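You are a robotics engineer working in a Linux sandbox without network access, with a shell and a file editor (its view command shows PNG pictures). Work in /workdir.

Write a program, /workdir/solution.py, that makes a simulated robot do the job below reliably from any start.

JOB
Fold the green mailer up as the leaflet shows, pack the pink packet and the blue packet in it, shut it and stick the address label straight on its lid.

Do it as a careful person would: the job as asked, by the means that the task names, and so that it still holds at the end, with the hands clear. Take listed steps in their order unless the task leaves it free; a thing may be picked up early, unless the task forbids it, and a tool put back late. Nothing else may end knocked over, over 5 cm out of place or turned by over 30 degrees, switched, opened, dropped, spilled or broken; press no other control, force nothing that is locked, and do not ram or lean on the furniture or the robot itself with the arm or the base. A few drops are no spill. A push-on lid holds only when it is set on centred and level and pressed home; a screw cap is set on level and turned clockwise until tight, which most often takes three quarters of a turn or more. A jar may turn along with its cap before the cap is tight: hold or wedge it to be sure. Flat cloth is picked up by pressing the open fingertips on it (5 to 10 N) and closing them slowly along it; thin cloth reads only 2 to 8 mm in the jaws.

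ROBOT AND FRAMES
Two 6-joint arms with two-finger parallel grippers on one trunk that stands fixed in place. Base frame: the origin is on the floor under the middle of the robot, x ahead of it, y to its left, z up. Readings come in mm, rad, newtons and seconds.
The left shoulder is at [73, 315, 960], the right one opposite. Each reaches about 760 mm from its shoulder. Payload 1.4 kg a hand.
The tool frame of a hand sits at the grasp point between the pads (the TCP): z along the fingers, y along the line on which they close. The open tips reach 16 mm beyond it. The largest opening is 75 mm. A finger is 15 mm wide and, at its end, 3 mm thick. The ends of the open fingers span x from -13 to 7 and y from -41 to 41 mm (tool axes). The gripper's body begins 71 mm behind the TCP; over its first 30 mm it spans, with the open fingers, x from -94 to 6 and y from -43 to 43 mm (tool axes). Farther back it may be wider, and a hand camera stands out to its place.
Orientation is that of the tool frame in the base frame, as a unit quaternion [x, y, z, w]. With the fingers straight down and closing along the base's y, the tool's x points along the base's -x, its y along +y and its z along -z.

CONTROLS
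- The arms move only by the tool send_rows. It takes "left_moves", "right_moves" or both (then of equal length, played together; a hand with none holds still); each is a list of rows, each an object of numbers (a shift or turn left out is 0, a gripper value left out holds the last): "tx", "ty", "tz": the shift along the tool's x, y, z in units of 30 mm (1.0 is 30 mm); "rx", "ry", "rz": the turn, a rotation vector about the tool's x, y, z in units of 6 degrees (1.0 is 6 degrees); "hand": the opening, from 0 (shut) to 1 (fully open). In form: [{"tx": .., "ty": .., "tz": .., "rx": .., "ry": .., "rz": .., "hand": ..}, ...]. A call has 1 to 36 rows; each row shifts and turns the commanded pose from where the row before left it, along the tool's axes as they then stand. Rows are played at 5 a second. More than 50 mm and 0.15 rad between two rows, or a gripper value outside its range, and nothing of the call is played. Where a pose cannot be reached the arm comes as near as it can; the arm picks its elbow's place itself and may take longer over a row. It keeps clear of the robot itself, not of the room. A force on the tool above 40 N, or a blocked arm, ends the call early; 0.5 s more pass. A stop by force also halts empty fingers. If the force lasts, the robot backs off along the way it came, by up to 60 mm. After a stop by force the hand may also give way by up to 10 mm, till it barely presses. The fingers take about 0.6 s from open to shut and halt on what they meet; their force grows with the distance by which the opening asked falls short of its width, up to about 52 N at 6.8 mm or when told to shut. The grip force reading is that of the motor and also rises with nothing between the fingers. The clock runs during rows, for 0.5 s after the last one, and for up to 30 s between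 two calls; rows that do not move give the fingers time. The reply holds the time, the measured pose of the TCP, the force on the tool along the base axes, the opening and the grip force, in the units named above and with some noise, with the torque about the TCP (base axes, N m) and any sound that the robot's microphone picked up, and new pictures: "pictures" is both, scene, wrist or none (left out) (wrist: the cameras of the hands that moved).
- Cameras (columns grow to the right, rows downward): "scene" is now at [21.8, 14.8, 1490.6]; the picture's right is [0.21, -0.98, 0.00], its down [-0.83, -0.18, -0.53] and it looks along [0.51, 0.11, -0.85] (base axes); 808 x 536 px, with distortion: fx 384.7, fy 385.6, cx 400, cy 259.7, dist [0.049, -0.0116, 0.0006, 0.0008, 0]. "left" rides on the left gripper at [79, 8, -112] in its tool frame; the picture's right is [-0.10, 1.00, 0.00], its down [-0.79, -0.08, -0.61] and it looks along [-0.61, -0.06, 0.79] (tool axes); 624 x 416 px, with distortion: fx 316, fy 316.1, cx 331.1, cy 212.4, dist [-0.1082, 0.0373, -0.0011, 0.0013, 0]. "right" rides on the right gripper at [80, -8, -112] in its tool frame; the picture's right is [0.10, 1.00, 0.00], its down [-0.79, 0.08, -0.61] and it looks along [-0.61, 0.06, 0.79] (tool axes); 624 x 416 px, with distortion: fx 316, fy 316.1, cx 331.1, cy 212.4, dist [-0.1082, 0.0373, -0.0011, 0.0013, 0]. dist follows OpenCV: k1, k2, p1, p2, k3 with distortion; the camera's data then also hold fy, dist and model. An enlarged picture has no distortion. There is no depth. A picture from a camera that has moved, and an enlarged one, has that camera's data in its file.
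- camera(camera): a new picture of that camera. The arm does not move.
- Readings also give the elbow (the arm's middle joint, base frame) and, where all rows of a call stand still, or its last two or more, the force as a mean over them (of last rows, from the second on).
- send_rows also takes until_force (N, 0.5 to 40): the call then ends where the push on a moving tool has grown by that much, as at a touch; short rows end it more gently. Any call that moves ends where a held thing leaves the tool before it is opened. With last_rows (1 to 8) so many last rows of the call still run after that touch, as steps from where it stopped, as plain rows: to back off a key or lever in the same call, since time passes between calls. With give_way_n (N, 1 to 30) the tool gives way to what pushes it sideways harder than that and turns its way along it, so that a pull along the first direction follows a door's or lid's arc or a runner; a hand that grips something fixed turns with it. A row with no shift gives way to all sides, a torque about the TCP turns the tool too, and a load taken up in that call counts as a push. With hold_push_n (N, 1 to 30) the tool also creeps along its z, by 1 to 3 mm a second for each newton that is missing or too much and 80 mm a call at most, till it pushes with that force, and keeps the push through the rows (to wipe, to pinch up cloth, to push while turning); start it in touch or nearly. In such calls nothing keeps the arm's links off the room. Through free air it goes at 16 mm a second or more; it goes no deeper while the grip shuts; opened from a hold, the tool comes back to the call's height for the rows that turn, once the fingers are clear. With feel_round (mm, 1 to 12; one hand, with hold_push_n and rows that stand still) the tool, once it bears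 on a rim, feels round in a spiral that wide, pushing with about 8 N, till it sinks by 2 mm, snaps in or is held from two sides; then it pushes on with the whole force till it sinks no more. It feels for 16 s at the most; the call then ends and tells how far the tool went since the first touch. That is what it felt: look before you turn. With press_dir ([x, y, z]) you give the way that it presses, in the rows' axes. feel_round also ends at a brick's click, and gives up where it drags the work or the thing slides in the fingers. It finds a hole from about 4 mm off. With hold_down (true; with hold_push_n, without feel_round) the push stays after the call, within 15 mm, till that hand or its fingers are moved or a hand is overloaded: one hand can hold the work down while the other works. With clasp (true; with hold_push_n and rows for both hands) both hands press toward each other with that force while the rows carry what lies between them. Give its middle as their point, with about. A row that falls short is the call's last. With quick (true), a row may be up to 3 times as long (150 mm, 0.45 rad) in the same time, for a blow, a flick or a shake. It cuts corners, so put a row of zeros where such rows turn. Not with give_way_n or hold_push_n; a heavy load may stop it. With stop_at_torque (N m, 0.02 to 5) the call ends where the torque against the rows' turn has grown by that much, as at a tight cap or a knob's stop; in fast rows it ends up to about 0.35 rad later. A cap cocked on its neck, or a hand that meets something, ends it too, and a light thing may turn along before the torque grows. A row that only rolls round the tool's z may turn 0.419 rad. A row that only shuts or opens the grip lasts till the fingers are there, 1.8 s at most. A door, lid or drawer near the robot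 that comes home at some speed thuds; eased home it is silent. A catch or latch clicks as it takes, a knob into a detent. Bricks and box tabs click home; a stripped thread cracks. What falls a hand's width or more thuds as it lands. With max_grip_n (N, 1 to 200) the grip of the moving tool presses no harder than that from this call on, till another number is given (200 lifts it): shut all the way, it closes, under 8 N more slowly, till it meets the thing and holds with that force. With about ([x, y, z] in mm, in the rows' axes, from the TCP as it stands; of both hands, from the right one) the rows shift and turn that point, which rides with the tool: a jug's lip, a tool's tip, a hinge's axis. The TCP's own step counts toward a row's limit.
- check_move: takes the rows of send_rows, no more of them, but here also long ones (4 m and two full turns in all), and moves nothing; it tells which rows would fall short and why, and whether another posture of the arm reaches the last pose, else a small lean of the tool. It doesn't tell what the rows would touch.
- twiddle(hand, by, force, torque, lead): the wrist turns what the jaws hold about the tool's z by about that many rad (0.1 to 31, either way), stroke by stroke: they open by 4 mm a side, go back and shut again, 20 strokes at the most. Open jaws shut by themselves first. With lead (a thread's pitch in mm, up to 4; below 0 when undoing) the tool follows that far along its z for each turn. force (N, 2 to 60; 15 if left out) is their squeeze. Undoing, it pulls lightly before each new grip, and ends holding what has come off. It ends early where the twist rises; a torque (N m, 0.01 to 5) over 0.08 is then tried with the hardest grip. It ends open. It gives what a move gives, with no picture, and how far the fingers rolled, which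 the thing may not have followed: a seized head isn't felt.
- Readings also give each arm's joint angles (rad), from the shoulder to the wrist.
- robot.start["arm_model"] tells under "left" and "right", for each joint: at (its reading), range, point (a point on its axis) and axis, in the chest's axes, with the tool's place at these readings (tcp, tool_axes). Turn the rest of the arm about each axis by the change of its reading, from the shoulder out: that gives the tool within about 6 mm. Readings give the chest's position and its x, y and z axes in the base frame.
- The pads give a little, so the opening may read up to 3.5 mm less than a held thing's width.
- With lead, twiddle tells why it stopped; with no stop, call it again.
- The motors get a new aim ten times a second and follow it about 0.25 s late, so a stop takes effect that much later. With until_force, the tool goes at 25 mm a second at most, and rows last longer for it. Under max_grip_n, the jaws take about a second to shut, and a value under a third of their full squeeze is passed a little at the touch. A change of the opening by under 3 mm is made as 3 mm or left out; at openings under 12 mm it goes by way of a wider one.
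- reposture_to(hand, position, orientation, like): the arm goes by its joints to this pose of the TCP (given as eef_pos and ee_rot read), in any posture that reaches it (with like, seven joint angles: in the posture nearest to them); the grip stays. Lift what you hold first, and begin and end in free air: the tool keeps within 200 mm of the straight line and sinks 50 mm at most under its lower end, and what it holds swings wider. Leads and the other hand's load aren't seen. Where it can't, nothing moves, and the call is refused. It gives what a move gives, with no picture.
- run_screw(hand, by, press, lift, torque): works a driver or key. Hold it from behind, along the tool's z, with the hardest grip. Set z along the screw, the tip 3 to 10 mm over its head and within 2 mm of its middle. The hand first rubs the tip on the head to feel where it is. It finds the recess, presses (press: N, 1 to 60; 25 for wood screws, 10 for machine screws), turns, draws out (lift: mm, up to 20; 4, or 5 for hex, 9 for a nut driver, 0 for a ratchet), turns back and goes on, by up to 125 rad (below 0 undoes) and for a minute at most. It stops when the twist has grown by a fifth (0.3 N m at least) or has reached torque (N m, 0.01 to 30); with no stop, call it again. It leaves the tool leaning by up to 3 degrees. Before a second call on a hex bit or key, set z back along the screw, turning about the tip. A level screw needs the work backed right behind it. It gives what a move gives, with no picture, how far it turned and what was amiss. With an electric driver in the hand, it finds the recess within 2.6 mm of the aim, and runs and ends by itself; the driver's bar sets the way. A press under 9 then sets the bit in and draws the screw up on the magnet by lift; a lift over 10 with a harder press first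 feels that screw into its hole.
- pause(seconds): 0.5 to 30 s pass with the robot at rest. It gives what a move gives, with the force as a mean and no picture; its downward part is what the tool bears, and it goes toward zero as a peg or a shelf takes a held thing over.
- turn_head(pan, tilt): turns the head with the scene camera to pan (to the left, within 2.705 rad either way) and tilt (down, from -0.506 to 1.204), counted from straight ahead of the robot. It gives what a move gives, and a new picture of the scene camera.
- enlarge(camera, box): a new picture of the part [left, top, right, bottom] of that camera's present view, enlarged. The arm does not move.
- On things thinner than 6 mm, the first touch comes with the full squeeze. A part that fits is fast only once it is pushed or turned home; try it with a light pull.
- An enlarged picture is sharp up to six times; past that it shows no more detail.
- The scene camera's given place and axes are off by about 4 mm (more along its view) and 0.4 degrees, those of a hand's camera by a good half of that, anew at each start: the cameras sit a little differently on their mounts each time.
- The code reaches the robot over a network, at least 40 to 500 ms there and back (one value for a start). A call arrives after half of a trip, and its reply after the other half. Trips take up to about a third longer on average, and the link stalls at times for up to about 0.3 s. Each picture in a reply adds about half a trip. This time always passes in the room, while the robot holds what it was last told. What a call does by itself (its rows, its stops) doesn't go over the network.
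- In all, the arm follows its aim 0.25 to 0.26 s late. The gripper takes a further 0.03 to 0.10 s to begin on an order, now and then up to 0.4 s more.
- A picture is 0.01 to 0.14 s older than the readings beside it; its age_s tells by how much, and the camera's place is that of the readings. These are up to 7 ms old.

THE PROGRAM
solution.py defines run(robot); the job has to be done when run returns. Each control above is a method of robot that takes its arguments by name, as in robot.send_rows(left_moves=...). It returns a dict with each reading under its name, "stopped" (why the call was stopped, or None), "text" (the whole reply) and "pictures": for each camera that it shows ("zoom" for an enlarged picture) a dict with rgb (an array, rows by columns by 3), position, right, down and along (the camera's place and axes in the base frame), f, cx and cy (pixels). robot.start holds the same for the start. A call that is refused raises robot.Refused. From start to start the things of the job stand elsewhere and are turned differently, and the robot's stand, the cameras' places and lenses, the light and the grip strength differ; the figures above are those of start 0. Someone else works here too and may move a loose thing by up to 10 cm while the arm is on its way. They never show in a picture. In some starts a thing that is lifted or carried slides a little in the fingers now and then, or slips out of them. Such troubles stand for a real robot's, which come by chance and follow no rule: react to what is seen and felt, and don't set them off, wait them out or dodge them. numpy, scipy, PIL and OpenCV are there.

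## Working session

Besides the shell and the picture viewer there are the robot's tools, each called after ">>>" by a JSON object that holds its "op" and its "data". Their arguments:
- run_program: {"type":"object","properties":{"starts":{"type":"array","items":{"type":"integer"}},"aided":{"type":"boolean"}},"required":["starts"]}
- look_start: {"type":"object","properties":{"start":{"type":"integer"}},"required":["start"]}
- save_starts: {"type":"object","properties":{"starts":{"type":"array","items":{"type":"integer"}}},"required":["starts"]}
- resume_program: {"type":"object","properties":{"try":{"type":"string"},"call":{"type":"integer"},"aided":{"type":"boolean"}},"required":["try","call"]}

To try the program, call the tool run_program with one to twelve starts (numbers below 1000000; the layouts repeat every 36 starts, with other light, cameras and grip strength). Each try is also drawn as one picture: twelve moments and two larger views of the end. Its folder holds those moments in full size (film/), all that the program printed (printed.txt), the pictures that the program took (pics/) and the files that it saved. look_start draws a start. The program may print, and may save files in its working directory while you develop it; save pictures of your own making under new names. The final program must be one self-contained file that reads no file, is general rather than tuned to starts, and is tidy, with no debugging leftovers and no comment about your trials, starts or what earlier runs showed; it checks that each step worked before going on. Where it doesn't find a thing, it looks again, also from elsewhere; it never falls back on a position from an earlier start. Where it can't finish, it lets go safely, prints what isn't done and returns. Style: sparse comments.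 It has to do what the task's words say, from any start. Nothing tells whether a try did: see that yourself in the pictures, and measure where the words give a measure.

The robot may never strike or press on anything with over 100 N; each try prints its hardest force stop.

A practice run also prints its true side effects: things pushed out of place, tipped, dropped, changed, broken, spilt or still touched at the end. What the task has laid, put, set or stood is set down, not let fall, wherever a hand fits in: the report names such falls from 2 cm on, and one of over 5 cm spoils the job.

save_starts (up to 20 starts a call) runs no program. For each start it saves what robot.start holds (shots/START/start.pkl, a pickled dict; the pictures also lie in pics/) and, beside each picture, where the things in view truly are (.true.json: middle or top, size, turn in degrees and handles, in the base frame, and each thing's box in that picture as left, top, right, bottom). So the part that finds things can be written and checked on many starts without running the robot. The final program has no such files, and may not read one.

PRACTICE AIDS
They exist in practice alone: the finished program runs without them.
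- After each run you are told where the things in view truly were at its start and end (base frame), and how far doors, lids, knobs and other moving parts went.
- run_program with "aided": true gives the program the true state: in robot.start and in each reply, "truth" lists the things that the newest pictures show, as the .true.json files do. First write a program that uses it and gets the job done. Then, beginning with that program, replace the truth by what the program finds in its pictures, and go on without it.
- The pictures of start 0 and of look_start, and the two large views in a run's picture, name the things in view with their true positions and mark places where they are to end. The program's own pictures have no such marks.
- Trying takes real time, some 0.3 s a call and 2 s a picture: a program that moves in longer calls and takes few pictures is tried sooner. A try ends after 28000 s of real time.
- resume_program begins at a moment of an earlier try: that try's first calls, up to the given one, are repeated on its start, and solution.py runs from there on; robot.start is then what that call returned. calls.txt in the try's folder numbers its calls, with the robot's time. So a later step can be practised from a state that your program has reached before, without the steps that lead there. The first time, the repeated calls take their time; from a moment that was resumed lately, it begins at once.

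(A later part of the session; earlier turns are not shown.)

```bash
cd /workdir && cat src/plan.py src/mover.py
```

```text
# A hand's part in a step: it exerts force at its point `at` and may touch the panels `on` or the card within `near` of it.
# It is kept on course along the first `free` of its axes and follows the card along the others.
Touch = namedtuple("Touch", "pose opening force at on axes free near", defaults=(0.0, NONE, TIP, (), np.eye(3), 0, 0))
Stage = namedtuple("Stage", "hands place angles")


def turn(axis, degrees):
    return rot_exp(math.radians(degrees) * unit(axis))


def tipped(point, axis, degrees):
    return nudge(np.r_[NONE, math.radians(degrees) * unit(axis)], np.array(point, float))


def leaning(right, back, spin, side=1):
    """Fingers down in the mailer's axes, the wrist leaning right and back, the camera spun from the front to the right."""
    down = np.array([[0.0, -1, 0], [-1, 0, 0], [0, 0, -1]])
    return rot_y(math.radians(side * right)) @ rot_x(-math.radians(back)) @ rot_z(math.radians(side * spin)) @ down


def posed(R, point, at=TIP):
    return frame(R, np.asarray(point, float) - R @ at)


def backed(touch, shift, **changes):
    return touch._replace(**{"pose": shifted(touch.pose, shift), "force": NONE, "free": 0, **changes})


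def carried(touch, move):
    return touch._replace(pose=move @ touch.pose, force=move[:3, :3] @ touch.force, axes=touch.axes @ move[:3, :3].T)


def limbs(arm, q):
    """The hand's pose and points along the arm."""
    T, joints = arm.links(q + arm.offset)
    _, elbow, wrist, knuckle = apply(arm.base, joints)
    return arm.base @ T, np.array([knuckle, wrist, 0.75 * wrist + 0.25 * elbow, (wrist + elbow) / 2, elbow])


def apart(one, two):
    spare = [np.linalg.norm(one[2][:, None] - two[2], axis=2).min() - 145]
    for (shape, T, _), (other, U, limb) in ((one, two), (two, one)):
        spare += [shape.distances(apply(inverse(T) @ U, other.points)).min() - 15, shape.distances(apply(inverse(T), limb)).min() - 70]
    return min(spare)


def margins(stage, room):
    """Spare distances (mm) from joint limits, the table, the room, the card and the other hand."""
    angles = tuple(stage.angles.items())
    card = apply(stage.place, card_points(angles))
    out = {"card room": room.distances(card[::2])[len(TRUNK.solids):].min() + 5, "card table": card[:, 2].min() - TABLE + 20}
    real, sent = [], []
    for arm, touch in stage.hands.items():
        q, shape, back = arm.solve(touch.pose), hand_shape(4 * round(touch.opening / 4)), inverse(touch.pose)
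        reached, limb = limbs(arm, q)
        points = apply(touch.pose, shape.points)
        pressed = q + arm.lean(q, touch.force, touch.at) if touch.force.any() else q
        slack = 100 * min(arm.slack(q), arm.slack(pressed))
        stretch = min(arm.stretch(q), arm.stretch(pressed) + 3) - (gap(reached, touch.pose)[0] if arm.stretch(q) < 0.7 else 0)
        command, joints = arm.links(pressed)
        near = shape.distances(apply(back, card))
        if touch.on or touch.near:
            others = apply(back @ stage.place, card_points(angles, touch.on))
            near[:2] = shape.distances(others[((others - touch.at) ** 2).sum(1) > touch.near ** 2])[:2]
        out[arm.name + " joints"] = min(2 * slack, slack * math.sin(q[4]), 100 * math.sin(q[4]) - 17, stretch - 6)
        out[arm.name + " trunk"] = min(TRUNK.distances(apply(command, shape.points)).min() - 17, TRUNK.distances(joints[2:]).min() - 62)
        out[arm.name + " table"] = points[shape.points[:, 2] < -45, 2].min() - TABLE - CARD
        out[arm.name + " room"] = min(room.distances(points).min(), room.distances(limb).min() - 45)
        out[arm.name + " fingers"] = 2 * near[:2].min()
        out[arm.name + " card"] = min(near[2:].min(), np.linalg.norm(card[::6, None] - limb, axis=2).min() - 45)
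        real.append((shape, touch.pose, limb))
        sent.append(real[-1] if pressed is q else (shape, *limbs(arm, pressed)))
    if len(real) == 2:
        out["hands"] = apart(*real)
        out["commands"] = apart(*sent) + 5 if any(t.force.any() for t in stage.hands.values()) else out["hands"] + 5
    return out


def choose(make, room, ranges, others=(), wanted=15.0, tries=4):
    """The settings, each given as (liked, low, high), that leave the most room in the stages that make(*settings) gives."""
    liked, low, high = np.array(ranges, float).T
    span = high - low

    def spare(x):
        return np.array([m for stage in make(*(low + (x - 1) * span)) for m in margins(stage, room).values()])

    def misfit(x):
        lack = np.maximum(wanted - spare(x), 0)
        return np.r_[lack * np.sqrt(1 + np.minimum(lack, 2 * wanted) / 4), 12 * (x - 1 - (liked - low) / span)]

    random = np.random.default_rng(0)
    starts = [1 + (np.array(guess) - low) / span for guess in (liked, *others)]
    best = None
    for i in range(len(starts) + tries - 1):
        x = starts[i] if i < len(starts) else min(1 + random.random((15, len(span))), key=lambda x: (misfit(x) ** 2).sum())
        fit = least_squares(misfit, np.clip(x, 1.001, 1.999), bounds=(1, 2), diff_step=0.004, max_nfev=20, ftol=0.02, xtol=0.003)
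        if best is None or fit.cost < best.cost:
            best, least = fit, spare(fit.x).min()
        if least > wanted / 2:
            break
    return low + (best.x - 1) * span, least
class Mover(Body):
    """Moves the hands among the things on the table."""

    def __init__(self, robot):
        super().__init__(robot)
        self.place, self.angles, self.table, self.room = np.eye(4), dict.fromkeys(PANELS, 0.0), None, None
        self.loose, self.others = {}, []

    def furnish(self, *without):
        loose = [apply(T, SOLIDS[name]) for name, T in self.loose.items() if name not in ("label", *without)]
        self.room = Shape(*TRUNK.solids, *(apply(self.table, wall) for wall in WALLS), *loose, *self.others, pitch=2000)

    def on_table(self, points):
        """How far the points lie behind the table's front edge."""
        return apply(inverse(self.table), points)[..., 0] + DEPTH

    def hand(self, side):
        return self.right if side > 0 else self.left

    def stage(self, hands, angles=None, place=None):
        return Stage(hands, self.place if place is None else place, {**self.angles, **(angles or {})})

    def best(self, make, ranges, others=(), ways=((),)):
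        """The room that the best of the ways leaves, and that way (a tuple of first arguments for make) with its settings."""
        found = []
        for way in ways:
            settings, least = choose(partial(make, *way), self.room, ranges, others)
            found.append((least, [*way, *settings]))
            if least > 6:
                break
        return max(found, key=lambda f: f[0])

    def approved(self, what, make, least, settings):
        self.planned(what, make, settings)
        if least < -4:
            raise NoRoom(f"there is no room to {what}")
        return settings

    def plan(self, what, make, *choices, **more):
        return self.approved(what, make, *self.best(make, *choices, **more))

    def resting(self, arm):
        wall = 300 - apply(inverse(self.table), [290, 300, TABLE])[1]
        return Touch(posed(attitude(-15 * arm.side, 20), [290, min(420 * arm.side, wall - 105), 1040]))

    def rest(self, *arms):
        for arm in arms or self.arms:
            if gap(arm.goal, self.resting(arm).pose)[0] > 15:
                self.travel(arm, self.resting(arm))

    def route(self, arm, touch, wanted):
        """Joint positions by which the arm gets to the pose, as clear of everything as may be."""
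        other = self.hand(arm.side)
        opening = max(touch.opening, arm.grip * WIDEST)

        def spare(q):
            hands = {arm: Touch(arm.true_pose(q), opening), other: Touch(other.goal, other.grip * WIDEST)}
            return np.array([m for name, m in margins(self.stage(hands), self.room).items() if "joints" not in name])

        ends = [arm.goal, touch.pose]
        poses = [shifted(T, d) for T in ends for k in (50, 120, 200) for d in (k * UP, -k * T[:3, 2], k * unit([-0.3, arm.side, 1]))]
        poses += [shifted(blend(*ends, 0.5), [x, y * arm.side, z]) for x, y, z in ((0, 0, 120), (0, 120, 80), (-80, 60, 160))]
        nodes = [arm.aim, arm.solve(touch.pose)] + [q for q in map(arm.solve, poses + [self.resting(arm).pose]) if arm.at_ease(q, 0.03)]
        needed = np.minimum(wanted, np.minimum(spare(nodes[0]), spare(nodes[1])) - 2)
        cost = np.linalg.norm((np.array(nodes)[:, None] - nodes) * [2, 2, 2, 1, 1, 1], axis=2) + 0.05
        tried = set()
        while True:
            before, way = dijkstra(cost, indices=0, return_predecessors=True)[1], [1]
            while way[0]:
                way.insert(0, before[way[0]])
            new = [leg for leg in zip(way, way[1:]) if leg not in tried]
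            if not new:
                self.noted("route", arm, sum(cost[leg] for leg in zip(way, way[1:])), way)
                return [nodes[i] for i in way]
            for i, j in new:
                along = np.linspace(nodes[i], nodes[j], int(cost[i, j] / 0.09) + 3)
                cost[i, j] = cost[j, i] = cost[i, j] + max(0, max((needed - spare(q)).max() for q in along))
                tried |= {(i, j), (j, i)}

    def travel(self, arm, touch, clearance=15.0):
        way = self.route(arm, touch, clearance)
        path = [q for start, end in zip(way, way[1:]) for q in self.sweep(arm, end, start)]
        grips = np.where(np.arange(len(path)) < len(path) // 2, arm.grip, touch.opening / WIDEST)
        if not self.play({arm: arm.check(path)}, {arm: grips}, {arm: np.zeros((len(path), 6))}):
            raise Failed(f"the {arm.name} arm was stopped on its way")

    def glide(self, *steps, step=15.0, rows=1, **options):
        """Take the hands through these touches in straight lines, with their forces and openings."""
        arms = list(steps[0])
        paths, grips, leads = ({arm: [] for arm in arms} for _ in range(3))
        last = {arm: (arm.goal, arm.grip, arm.lead) for arm in arms}
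        for hands in steps:
            sizes = [gap(last[arm][0], hands[arm].pose) for arm in arms]
            jaws = max(abs(t.opening - last[arm][1] * WIDEST) * t.force.any() for arm, t in hands.items())
            n = max(rows, *(math.ceil(max(d / step, a / 0.1, jaws / 6)) for d, a in sizes))
            for arm in arms:
                touch, (T, grip, lead) = hands[arm], last[arm]
                last[arm] = touch.pose, touch.opening / WIDEST, arm.lean(arm.solve(touch.pose), touch.force, touch.at)
                for s in np.arange(1, n + 1) / n:
                    paths[arm] += arm.check([arm.solve(blend(T, touch.pose, s))])
                    grips[arm].append(min(1.0, max(0.0, grip + s * (last[arm][1] - grip))))
                    leads[arm].append(lead + s * (last[arm][2] - lead))
        if not self.play(paths, grips, leads, **options):
            raise Failed("a hand was stopped")

    def guide(self, steps, limit=5.0, give=5.0, tolerance=4.0, optional=0):
        """Take the hands through these touches, pressing harder or less as they lag or run ahead; the last may be optional."""
        slip = {arm: np.zeros(3) for arm in steps[0]}
        extra = {arm: np.zeros(3) for arm in steps[0]}
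        sent = []
        for hands, left in zip(steps, range(len(steps))[::-1]):
            for attempt in range(3 if left else 6):
                sent.append({arm: t._replace(pose=shifted(t.pose, slip[arm] @ t.axes), force=t.force + extra[arm] @ t.axes)
                             for arm, t in hands.items()})
                try:
                    self.glide(sent[-1], rows=1 if attempt else 2)
                except Failed:
                    if left >= optional:
                        raise
                    return self.glide(sent[-3], rows=3)
                lags = []
                for arm, t in hands.items():
                    miss, free = t.axes @ (apply(t.pose, t.at) - apply(arm.pose, t.at)), t.axes[:t.free]
                    lag = miss[:t.free] + slip[arm][:t.free]
                    slip[arm][t.free:] = np.clip(-miss[t.free:], -give, give)
                    more = 0.8 * np.linalg.solve(free @ arm.give(t.at) @ free.T + np.eye(t.free), lag) + 0.04 * lag
                    extra[arm][:t.free] = np.clip(extra[arm][:t.free] + more, -limit, limit)
                    lags.append(np.linalg.norm(lag))
                    self.trace(arm, t, miss, extra[arm])
                if max(lags) < (tolerance if left else 2.0):
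                    break
            if max(lags) > 15 and left >= optional:
                raise Failed("the card does not follow the hand")

    def approach(self, arm, touch, away, check=None):
        """Bring the hand to the touch from that far away, without its force."""
        self.travel(arm, backed(touch, away))
        if check:
            check()
        self.glide(*[{arm: backed(touch, (left + 4 * touch.force.any()) * unit(away))} for left in (9, 4, 0)])
        self.settle(arm, tries=2)

    def press(self, hands):
        (arm, touch), = hands.items()
        self.approach(arm, touch, 45 * UP)
        self.glide({arm: touch}, rows=4)

    def leave(self, arm, away, opening=None):
        touch = Touch(arm.goal, arm.grip * WIDEST)
        steps = [touch, touch] if arm.lead.any() else []
        if opening is not None:
            touch = touch._replace(opening=opening)
            steps += [touch] * 3
        for shift in strung(NONE, away, 20)[1:]:
            spare = margins(self.stage({arm: backed(touch, shift)}), self.room)
            if min(spare[arm.name + " trunk"], spare[arm.name + " room"]) < -8 or arm.slack(arm.solve(shifted(touch.pose, shift))) < -0.02:
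                break
            steps.append(backed(touch, shift))
        self.glide(*[{arm: t} for t in steps or [touch]], step=20)

    def withdraw(self, *arms):
        """Let go, draw the fingers out and go to rest, as far as each of these can be done."""
        busy = [arm for arm in arms if gap(arm.goal, self.resting(arm).pose)[0] > 15]
        for arm in sorted(busy, key=lambda arm: -arm.pose[2, 3]):
            with suppress(Failed, self.robot.Refused):
                self.resync(arm)
                gripped = arm.opening > arm.grip * WIDEST + 1
                away = np.maximum(-90 * arm.pose[:3, 2], [-90, -90, -10])
                self.leave(arm, away, min(WIDEST, arm.opening + gripped * (22 if away[2] > 45 else 55)))
        for arm in busy:
            with suppress(Failed, self.robot.Refused):
                self.travel(arm, self.resting(arm)._replace(opening=arm.grip * WIDEST))
```

```bash
cd /workdir && cat src/fold.py src/main.py
```

```text
def rested(place, angles):
    return shifted(place, UP * (TABLE + CARD / 2 - apply(place, card_points(tuple(angles.items())))[:, 2].min()))


PIN = [(20, -10, 45), (35, 15, 55), (0, -40, 30), (90, -20, 130)]
# The three crease angles of a side wall; the hand's lean and opening; its push on the card and toward the box.
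ROLL = [(40, 0, 0, 55, 0, 0.8, 0), (58, 2, 1, 55, 0, 1.3, 0), (76, 3, 2, 55, 0, 1.5, 0), (90, 6, 5, 55, 0, 2.2, 0),
        (91, 8, 7, 55, 70, 2.3, 0), (92, 18, 15, 50, 70, 3.2, 0), (89, 30, 25, 45, 70, 3.4, -0.5), (85, 42, 35, 40, 70, 3.6, -0.3),
        (83, 54, 45, 34, 68, 3.8, 0), (83, 63, 55, 26, 60, 4.0, 1), (84, 70, 65, 18, 50, 4.0, 2.5), (86, 76, 72, 10, 38, 4.0, 3.5)]


class Folder(Arranger):
    def nudging(self, angles, panel, along, depth, R, opening=0.0, finger=0, free=1, moments=None):
        """A fingertip on a panel's outer face, `depth` in from its edge, holding its crease at that angle."""
        angles = {**self.angles, **angles}
        _, crease, away, _ = PANELS[panel]
        T = panel_pose(panel, angles)
        out, normal = T[:3, :2] @ away, T[:3, 2]
        edge = apply(T, [*(crease + np.multiply(away, panel_size(panel)[1]) + along * np.abs(away[::-1])), 0])
        flanks = np.concatenate([(FINGER[4:8] * [1, s, 1] - TIP) @ R.T for s in ([finger] if finger else [1, -1])])
        ride = np.clip(np.arctan2(flanks @ normal, flanks @ out).max(), 0, 1.2) if R[:, 2] @ out < 0 else 0
        corner = 5.5 * abs(R[:, 0] @ normal) + (1.2 if finger else 2.5) * abs(R[:, 1] @ normal)
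        tip = edge - depth * (math.cos(ride) * out + math.sin(ride) * normal) - corner * normal
        contact = edge if ride else tip
        moments = {panel: crease_moment(panel, angles[panel], self.angles[panel]), **(moments or {})}
        levers = np.array([cross(axis, contact - point) for point, axis in (crease_line(name, angles) for name in moments)])
        force = np.linalg.solve(levers.T @ levers + 60 * np.eye(3), levers.T @ list(moments.values()))
        at, turned = TIP + [0, finger * (opening / 2 + 1.2), 0], self.place[:3, :3]
        axes = np.array([normal, out, cross(normal, out)]) @ turned.T
        return Touch(self.place @ posed(R, tip, at), opening, turned @ force, at, (), axes, free, depth + 10)

    def pinning(self, side, u, right, back, spin):
        pose = self.place @ posed(leaning(right, back, spin, side), [side * u, 0, CARD + 2])
        return {self.hand(side): Touch(pose, force=-20 * UP, near=25)}

    def lift_front(self):
        """With one fingertip pressed on the base and the other against the front wall's edge, tip the hand till the crease gives."""
        def spanning(tilt, finger, v, height, push, side, u, lean):
            at = TIP + [0, side * finger * 36.5, 0]
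            pose = self.place @ posed(turn([-1, 0, 0], tilt) @ leaning(lean, 0, 90, side), [side * u, v, height + 5 * abs(sin(lean))], at)
            return {self.hand(side): Touch(pose, 72, -push * UP, at, ("base", "front"))}

        states = (-6, 1, -131, 44, 0), (-2.5, -1, -45, 3, 23), (29, -1, -45, 3, 23)
        way = self.prepare("lift the front wall", lambda *s: [self.stage(spanning(*state, *s)) for state in states],
                           [(45, 28, 65), (0, -10, 30)], ways=[(1,), (-1,)])
        arm = self.hand(way[0])
        self.approach(arm, spanning(-6, 1, -131, 4, 0, *way)[arm], 40 * UP, self.glance)
        self.glide(spanning(-6, 1, -130, 0, 0.5, *way), spanning(-6, 1, -118, 0.5, 0, *way), step=2)
        self.settle(arm, tries=1)
        self.snap("nudged", arm.name)
        level = spanning(*states[1], *way)[arm]
        self.glide({arm: backed(level, NONE)}, {arm: level._replace(at=0.83 * level.at + 0.17 * TIP)}, rows=4)
        self.hold(arm, 3, 0, max_grip_n=14)
        self.snap("shut", arm.name)
        if arm.opening < 55:
            raise Failed("the finger missed the front wall's edge")
        with suppress(Failed):
            self.glide(*[{arm: spanning(tilt, *states[2][1:], *way)[arm]._replace(opening=0)} for tilt in range(2, 30, 3)])
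        self.snap("tipped", arm.name)
        self.hold(arm, 2, 1)
        self.glide(spanning(24, -1, -45, 6, 0, *way), spanning(10, -1, -52, 55, 0, *way), rows=3, max_grip_n=200)
        self.angles["front"] = 10

    def raise_front(self):
        left, right = self.arms

        def pushed(angle, u, entry, lean, back, *pin):
            lean, depth = np.interp(angle, [22, 80], [entry, lean]), np.interp(angle, [3, 16, 35, 60], [0, 8, 8, 15])
            touch = self.nudging({"front": angle}, "front", u, depth - 6 * abs(sin(lean)) * (angle < 20), leaning(lean, back, 90), 32, 1)
            held = Touch(self.place @ posed(leaning(*pin, -1), [-18, 32, CARD + 2]), force=-20 * UP, near=25)
            return self.stage({right: touch, left: held}, {"front": angle})

        rest = self.angles["front"]
        settings = self.prepare("raise the front wall", lambda *s: [pushed(a, *s) for a in (rest, 90, 158)],
                                [(35, 20, 55), (0, -15, 25), (25, 0, 45), (-30, -45, -25)] + PIN[1:])
        first = pushed(rest, *settings).hands
        self.press({left: first[left]})
        self.glance()
        first = pushed(rest, *settings).hands
        self.approach(right, backed(first[right], -10 * self.place[:3, 1]), 45 * UP)
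        self.glide({right: first[right]}, step=4)
        self.guide([{right: pushed(a, *settings).hands[right]} for a in (*range(22, 143, 12), 150, 158) if a > rest], optional=2)
        self.snap("front", "right")
        self.robot.pause(seconds=18)
        self.angles.update({"front": 93, ("front ear", 1): -22, ("front ear", -1): -22})
        free = backed(pushed(85, *settings).hands[right], NONE)
        self.glide({right: pushed(128, *settings).hands[right]}, {right: free}, {right: backed(free, -45 * free.pose[:3, 2])}, rows=3)
        self.leave(left, 80 * UP)

    def raise_back(self):
        """Break the back crease by lifting the base, take the lid while it hangs in the air, and pull the back wall over by it."""
        left, right = self.arms
        broken = 30.0

        def lifting(angle, u, slant, *pin):
            place, angles = self.place @ tipped([0, 59, CARD / 2], [-1, 0, 0], angle), {"back": angle, "front": min(self.angles["front"], 104 - angle)}
            grip = self.front_grip(place, angles, u, slant)
            force = place[:3, 2] * (crease_moment("back", angle, 0) / 118 + 0.2)
            held = Touch(self.place @ posed(leaning(*pin, -1), [-45, 76, CARD + 2]), force=-14 * UP, near=25)
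            return self.stage({right: grip._replace(force=force, axes=place[:3, [2, 1, 0]].T, free=1), left: held}, angles, place)

        def both(place, angles, u, slant, v, skew, loaded=False):
            angles = {**self.angles, **angles}
            lid = place @ panel_pose("lid", angles) @ gripping(-60, v, -skew)
            crease = apply(inverse(lid) @ place, crease_line("lid", angles)[0] + [u, 0, 0])
            wall = (place @ panel_pose("back", angles))[:3, [2, 1, 0]].T
            bend, unbend = crease_moment("back", angles["back"], broken), crease_moment("lid", angles["lid"], 0)
            pushes = [(bend - unbend) / 63, min(-bend / 118 - 0.5, (bend - unbend) / 63 * cos(angles["back"]))]
            force = np.linalg.lstsq([wall[0], place[:3, 2]], pushes, rcond=None)[0] * loaded
            counter = -force * [1, 1, angles["back"] < 80] - loaded * UP * (angles["back"] >= 80)
            return self.stage({left: Touch(lid, 0, force, crease, ("lid", ("wing", -1)), wall, 1),
                               right: self.front_grip(place, angles, u, slant)._replace(force=counter, axes=place[:3, [1, 0, 2]].T, free=1)},
                              angles, place)

        def taking(tilt, roll, yaw, pull, sag, *grips):
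            R = turn(UP, yaw) @ turn([0, 1, 0], roll) @ turn([-1, 0, 0], tilt + 0.8 * roll + broken)
            angles = {**self.angles, "front": 85 - sag, "back": broken}
            return both(rested(self.place @ posed(R, [0, -59 - pull, 0], [0, -59, 0]), angles), angles, *grips)

        def bending(angle, *grips):
            return both(self.place, {"front": np.interp(angle, [95, 157], [82, 66]), "back": angle, "lid": np.interp(angle, [95, 157], [0, -50])}, *grips, loaded=True)

        def lowering(share, take, *grips):
            angles = {**self.angles, "front": 82, "back": 80}
            angles = {name: angle + share * (angles[name] - angle) for name, angle in take.angles.items()}
            return both(rested(blend(take.place, self.place, share), angles), angles, *grips, loaded=True)

        def stages(*settings):
            take, grips = taking(*settings), settings[5:]
            wide = take.hands[left]._replace(opening=WIDEST)
            eased = both(self.place, {"back": 92, "lid": -22}, *grips)
            out = backed(eased.hands[left], -85 * eased.hands[left].pose[:3, 2], opening=WIDEST)
            return [take._replace(hands={**take.hands, left: t}) for t in (wide, backed(wide, -85 * take.place[:3, 0]))] + [
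                lowering(0.35, take, *grips), lowering(0.7, take, *grips), bending(110, *grips), bending(157, *grips), eased._replace(hands={left: out})]

        settings = self.prepare("raise the back wall", stages, [
            (5, -5, 30), (15, 0, 35), (0, -40, 40), (0, -60, 100), (15, 0, 30), (10, -30, 50), (25, -10, 45), (180, 160, 205), (20, -10, 40)])
        grips = settings[5:]
        pin = self.plan("break the back crease", lambda *s: [lifting(a, *grips[:2], *s) for a in (0, 58)], [(40, 15, 60), (0, -30, 40), (60, -30, 130)])
        flat = lifting(0, *grips[:2], *pin).hands
        self.grasp(right, flat[right], -60 * flat[right].pose[:3, 2], check=self.glance)
        self.press({left: flat[left]})
        self.guide([{right: lifting(a, *grips[:2], *pin).hands[right]} for a in (8, 18, 28, 38, 48, 58)], limit=3)
        self.snap("broken")
        self.glide(*[{right: backed(lifting(a, *grips[:2], *pin).hands[right], NONE)} for a in (48, 39, broken)])
        target, rests, eased, take = self.place, self.angles, lifting(broken, *grips[:2], *pin), taking(*settings)
        try:
            self.place, self.angles = eased.place, eased.angles
            self.leave(left, -90 * flat[left].pose[:3, 2])
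            self.rest(left)
            self.glide({right: take.hands[right]._replace(force=0.4 * UP)})
            self.settle(right, tries=1)
            self.place, self.angles = take.place, take.angles
            self.snap("lifted")
            self.grasp(left, take.hands[left], -85 * take.place[:3, 0], WIDEST)
        except Failed:
            self.withdraw(left)
            self.glide({right: backed(flat[right], NONE)}, step=8)
            raise
        finally:
            self.place, self.angles = target, rests
        self.glide(*[lowering(share, take, *grips).hands for share in np.linspace(0.1, 1, 10)])
        self.snap("down")
        self.guide([bending(angle, *grips).hands for angle in (90, 104, 118, 130, 140, 149, 157)], give=10, optional=2)
        self.snap("bent")
        self.robot.pause(seconds=18)
        self.angles.update({"back": 92, "lid": -22, ("back ear", 1): -22, ("back ear", -1): -22})
        rest = both(target, {}, *grips).hands
        self.glide(rest, rows=8)
        self.leave(left, -85 * rest[left].pose[:3, 2], WIDEST)
        self.leave(right, 65 * UP, 30)

    def fold_ear(self, wall, side):
        arm, ear, way = self.hand(side), (wall + " ear", side), 1 if wall == "back" else -1
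        start = self.angles[ear]

        def touch(angle, right, back, spin, swing):
            R = turn(UP, -side * way * swing * (1 - angle / 145)) @ leaning(right, back, spin, side)
            push = self.nudging({ear: angle, wall: upright(angle)}, ear, way * 81, 17, R)
            return push._replace(force=0.85 * push.force - UP * np.interp(angle, [60, 110], [0, 1.2]))

        def upright(angle):
            return np.interp(angle, [0, 60], [self.angles[wall], 90])

        def stages(*settings):
            first, holder = touch(start, *settings[:4]), self.pinning(-side, *settings[4:])
            return [self.stage({arm: backed(first, 30 * first.axes[1] - 10 * first.axes[0]), **holder})] + [
                self.stage({arm: touch(a, *settings[:4]), **holder}, {ear: a, wall: upright(a)}) for a in (start, 40, 90, 145)]

        leans = [(45, 25, 72), (-10, -35, 35), (-40, -100, 130), (0, -30, 30)]
        others = [(*lean, *(liked for liked, _, _ in PIN)) for lean in ((50, 0, -80, 0), (65, 0, 20, 0))]
        lean, pin = np.split(np.array(self.prepare("fold an ear", stages, leans + PIN, others)), 2)
        self.press(self.pinning(-side, *pin))
        self.glance()
        first = touch(start, *lean)
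        self.approach(arm, backed(first, -10 * first.axes[0]), 30 * first.axes[1])
        self.guide([{arm: touch(angle, *lean)} for angle in np.linspace(start, 145, 11)[1:]], limit=3)
        self.robot.pause(seconds=6)
        self.snap("ear", arm.name)
        self.angles[ear] = 82
        last = touch(62, *lean)
        self.glide(*[{arm: touch(angle, *lean)} for angle in (125, 105, 85)], {arm: backed(last, NONE)},
                   {arm: backed(last, -30 * last.pose[:3, 2])})
        self.rest(arm)
        self.leave(self.hand(-side), 70 * UP)

    def rock(self, side):
        """Bend a side flap up by tipping the box onto it."""
        arm = self.hand(side)

        def rocked(angle, u, slant, wall=self.angles["front"]):
            place = self.place @ tipped([side * 88.5, 0, CARD / 2], [0, side, 0], angle)
            grip = self.front_grip(place, {"front": wall}, u, slant, side)
            edge = apply(inverse(grip.pose) @ self.place, [side * 135, -50, 0])
            return self.stage({arm: grip._replace(force=-UP * min(4.5, angle / 4), at=edge)}, {("outer", side): angle}, place)

        settings = self.prepare("tip the box", lambda *s: [rocked(a, *s) for a in (0, 55)], [(0, -45, 45), (-10, -35, 25)])
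        level = rocked(0, *settings).hands[arm]
        self.grasp(arm, level, -60 * level.pose[:3, 2], 30, self.glance)
        self.glide(*[rocked(angle, *settings).hands for angle in (11, 22, 33, 44, 55, 55)])
        self.snap("rocked")
        self.glide(*[{arm: backed(rocked(angle, *settings).hands[arm], NONE)} for angle in (44, 33, 22, 11, 0)], rocked(0, *settings, 92).hands)
        self.angles["outer", side] = sprung_back(55)
        self.leave(arm, 65 * UP, 30)

    def roll_side(self, side):
        arm = self.hand(side)
        outer, top, inner = (("outer", side), ("top", side), ("inner", side))

        def rolled(wall, strip, fold, lean, opening, push, inward, v, back, *pin):
            angles = {outer: wall, top: strip, inner: fold}
            touch = self.nudging(angles, inner, v, 22, leaning(lean, back, 0, side), opening, side, 1 + (strip > 25))
            touch = touch._replace(force=push * touch.axes[0] - inward * side * self.place[:3, 0])
            return self.stage({arm: touch, **self.pinning(-side, *pin)}, angles)

        course = [(self.angles[outer], 0, 0, 55, 0, 0, 0)] + ROLL
        settings = self.prepare("roll a side wall", lambda *s: [rolled(*course[i], *s) for i in (0, 5, 8, 10, 12)],
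                                [(-5, -25, 10), (-20, -45, -5)] + PIN)
        self.press(self.pinning(-side, *settings[2:]))
        self.glance()
        steps = [{arm: rolled(*state, *settings).hands[arm]} for state in course]
        first = steps[0][arm]
        self.approach(arm, backed(first, -8 * first.axes[0]), 45 * side * self.place[:3, 0])
        self.guide(steps[1:6], limit=1)
        self.snap("up", arm.name)
        self.guide(steps[6:10], limit=3)
        self.snap("over", arm.name)
        self.guide(steps[10:], limit=3)
        self.snap("rolled", arm.name)
        self.lock_side(side, *settings[:2])
        self.angles.update({outer: 90, top: 90, inner: 90, ("front ear", side): 90, ("back ear", side): 90})
        if self.locked(-side):
            self.angles.update(front=90, back=90)
        self.rest(arm)
        self.leave(self.hand(-side), 70 * UP)

    def locked(self, side):
        return self.angles["inner", side] == 90

    def lock_side(self, side, v, back):
        """Squeeze the rolled flap into a double wall, ease its tabs over the floor and press them into their slots."""
        arm = self.hand(side)

        def squeezing(lean, lift):
            return {arm: Touch(self.place @ posed(leaning(lean, back, 0, side), [side * 90, v, 26], TIP - [0, side * 4.5, 0]), 0, lift * UP)}

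        def over(u, height, opening=0, push=0):
            return {arm: Touch(self.place @ posed(leaning(0, back, 0, side), [side * u, v, height]), opening, -push * UP)}

        self.clicks = 0
        self.glide(squeezing(0, -1), rows=6)
        for lean in (16, 22, 28):
            self.glide(squeezing(lean, 4), squeezing(0, -1), rows=5)
            if arm.opening < 11:
                break
        self.snap("squeezed", arm.name)
        if not 6 < arm.opening < 12:
            raise Failed("a side wall does not close")
        self.glide(squeezing(0, 0), over(85, 26, 22), over(85, 78, 22), over(82.5, 78), over(82.5, 72), rows=3)
        self.settle(arm)
        self.glide(over(82.5, 68, 0, 8), over(82.5, 68, 0, 19), rows=4)
        self.glide(over(82.5, 70), over(82.5, 125), rows=3)
        if not self.clicks:
            raise Failed("the tabs of a side wall did not click")
SIDES = {1: "right", -1: "left"}


class Worker(Labeller):
    def __init__(self, robot):
        super().__init__(robot)
        self.tries = Counter()

    def remaining(self):
        """The steps still to be done, each with its name and the creases that it works on."""
        angles = self.angles
        if not self.sightings:
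            yield "find the things", self.calibrate, []
        if len(self.contacts) < 2:
            yield "lay the blank out", self.lay_out, []
        if angles["front"] < 12.5 - 1.5 * self.tries["lift the front wall"]:
            yield "lift the front wall", self.lift_front, ["front"]
        for wall, action in (("front", self.raise_front), ("back", self.raise_back)):
            if angles[wall] < 70:
                yield f"raise the {wall} wall", action, [wall, (wall + " ear", 1), (wall + " ear", -1)]
        for side in (-1, 1):
            for wall in ("back", "front"):
                if angles[wall + " ear", side] < 65 and angles["outer", side] < 15:
                    yield f"fold the {SIDES[side]} {wall} ear", partial(self.fold_ear, wall, side), [(wall + " ear", side)]
        for side in (1, -1):
            if angles["outer", side] < 12:
                yield f"bend the {SIDES[side]} side up", partial(self.rock, side), [("outer", side)]
            if not self.locked(side):
                yield f"lock the {SIDES[side]} side", partial(self.roll_side, side), [(part, side) for part in ("outer", "top", "inner")]
        for colour in PACKETS:
            if colour not in self.packed:
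                yield f"pack the {colour} packet", partial(self.pack, colour), []
        if angles["lid"] < 85:
            for side in (1, -1):
                if angles["wing", side] < 40:
                    yield f"crease the {SIDES[side]} wing", partial(self.crease, ("wing", side), side), [("wing", side)]
            if angles["tuck"] < 40:
                yield "crease the tuck flap", partial(self.crease, "tuck", -1), ["tuck"]
            for side in (1, -1):
                if angles["wing", side] < 80 or (side < 0 and angles["lid"] < 3):
                    yield f"fold the {SIDES[side]} wing in", partial(self.flatten_wing, side), ["lid", ("wing", side)]
            yield "shut the lid", self.shut_lid, ["lid"]
        if not self.label_laid:
            yield "stick the label on", self.stick_label, []
        if not self.label_rubbed:
            yield "rub the label down", self.rub_label, []

    def work(self):
        while step := next(self.remaining(), None):
            name, action, creases = step
            self.tries[name] += 1
            if self.tries[name] > 5:
                raise Failed(f"five tries to {name} have failed")
            self.noted("step", name)
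            try:
                action()
                self.rest()
            except (Failed, self.robot.Refused) as failure:
                print(f"Could not {name}: {failure}.")
                self.noted("failed", failure)
                self.withdraw(*self.arms)
            self.look(*[crease for crease in creases if self.angles[crease] != 90])


def run(robot):
    worker = Worker(robot)
    try:
        worker.work()
    except (Failed, robot.Refused) as failure:
        worker.withdraw(*worker.arms)
        print(f"Stopped, as {failure}. Not done: {', '.join(name for name, _, _ in worker.remaining())}.")
```

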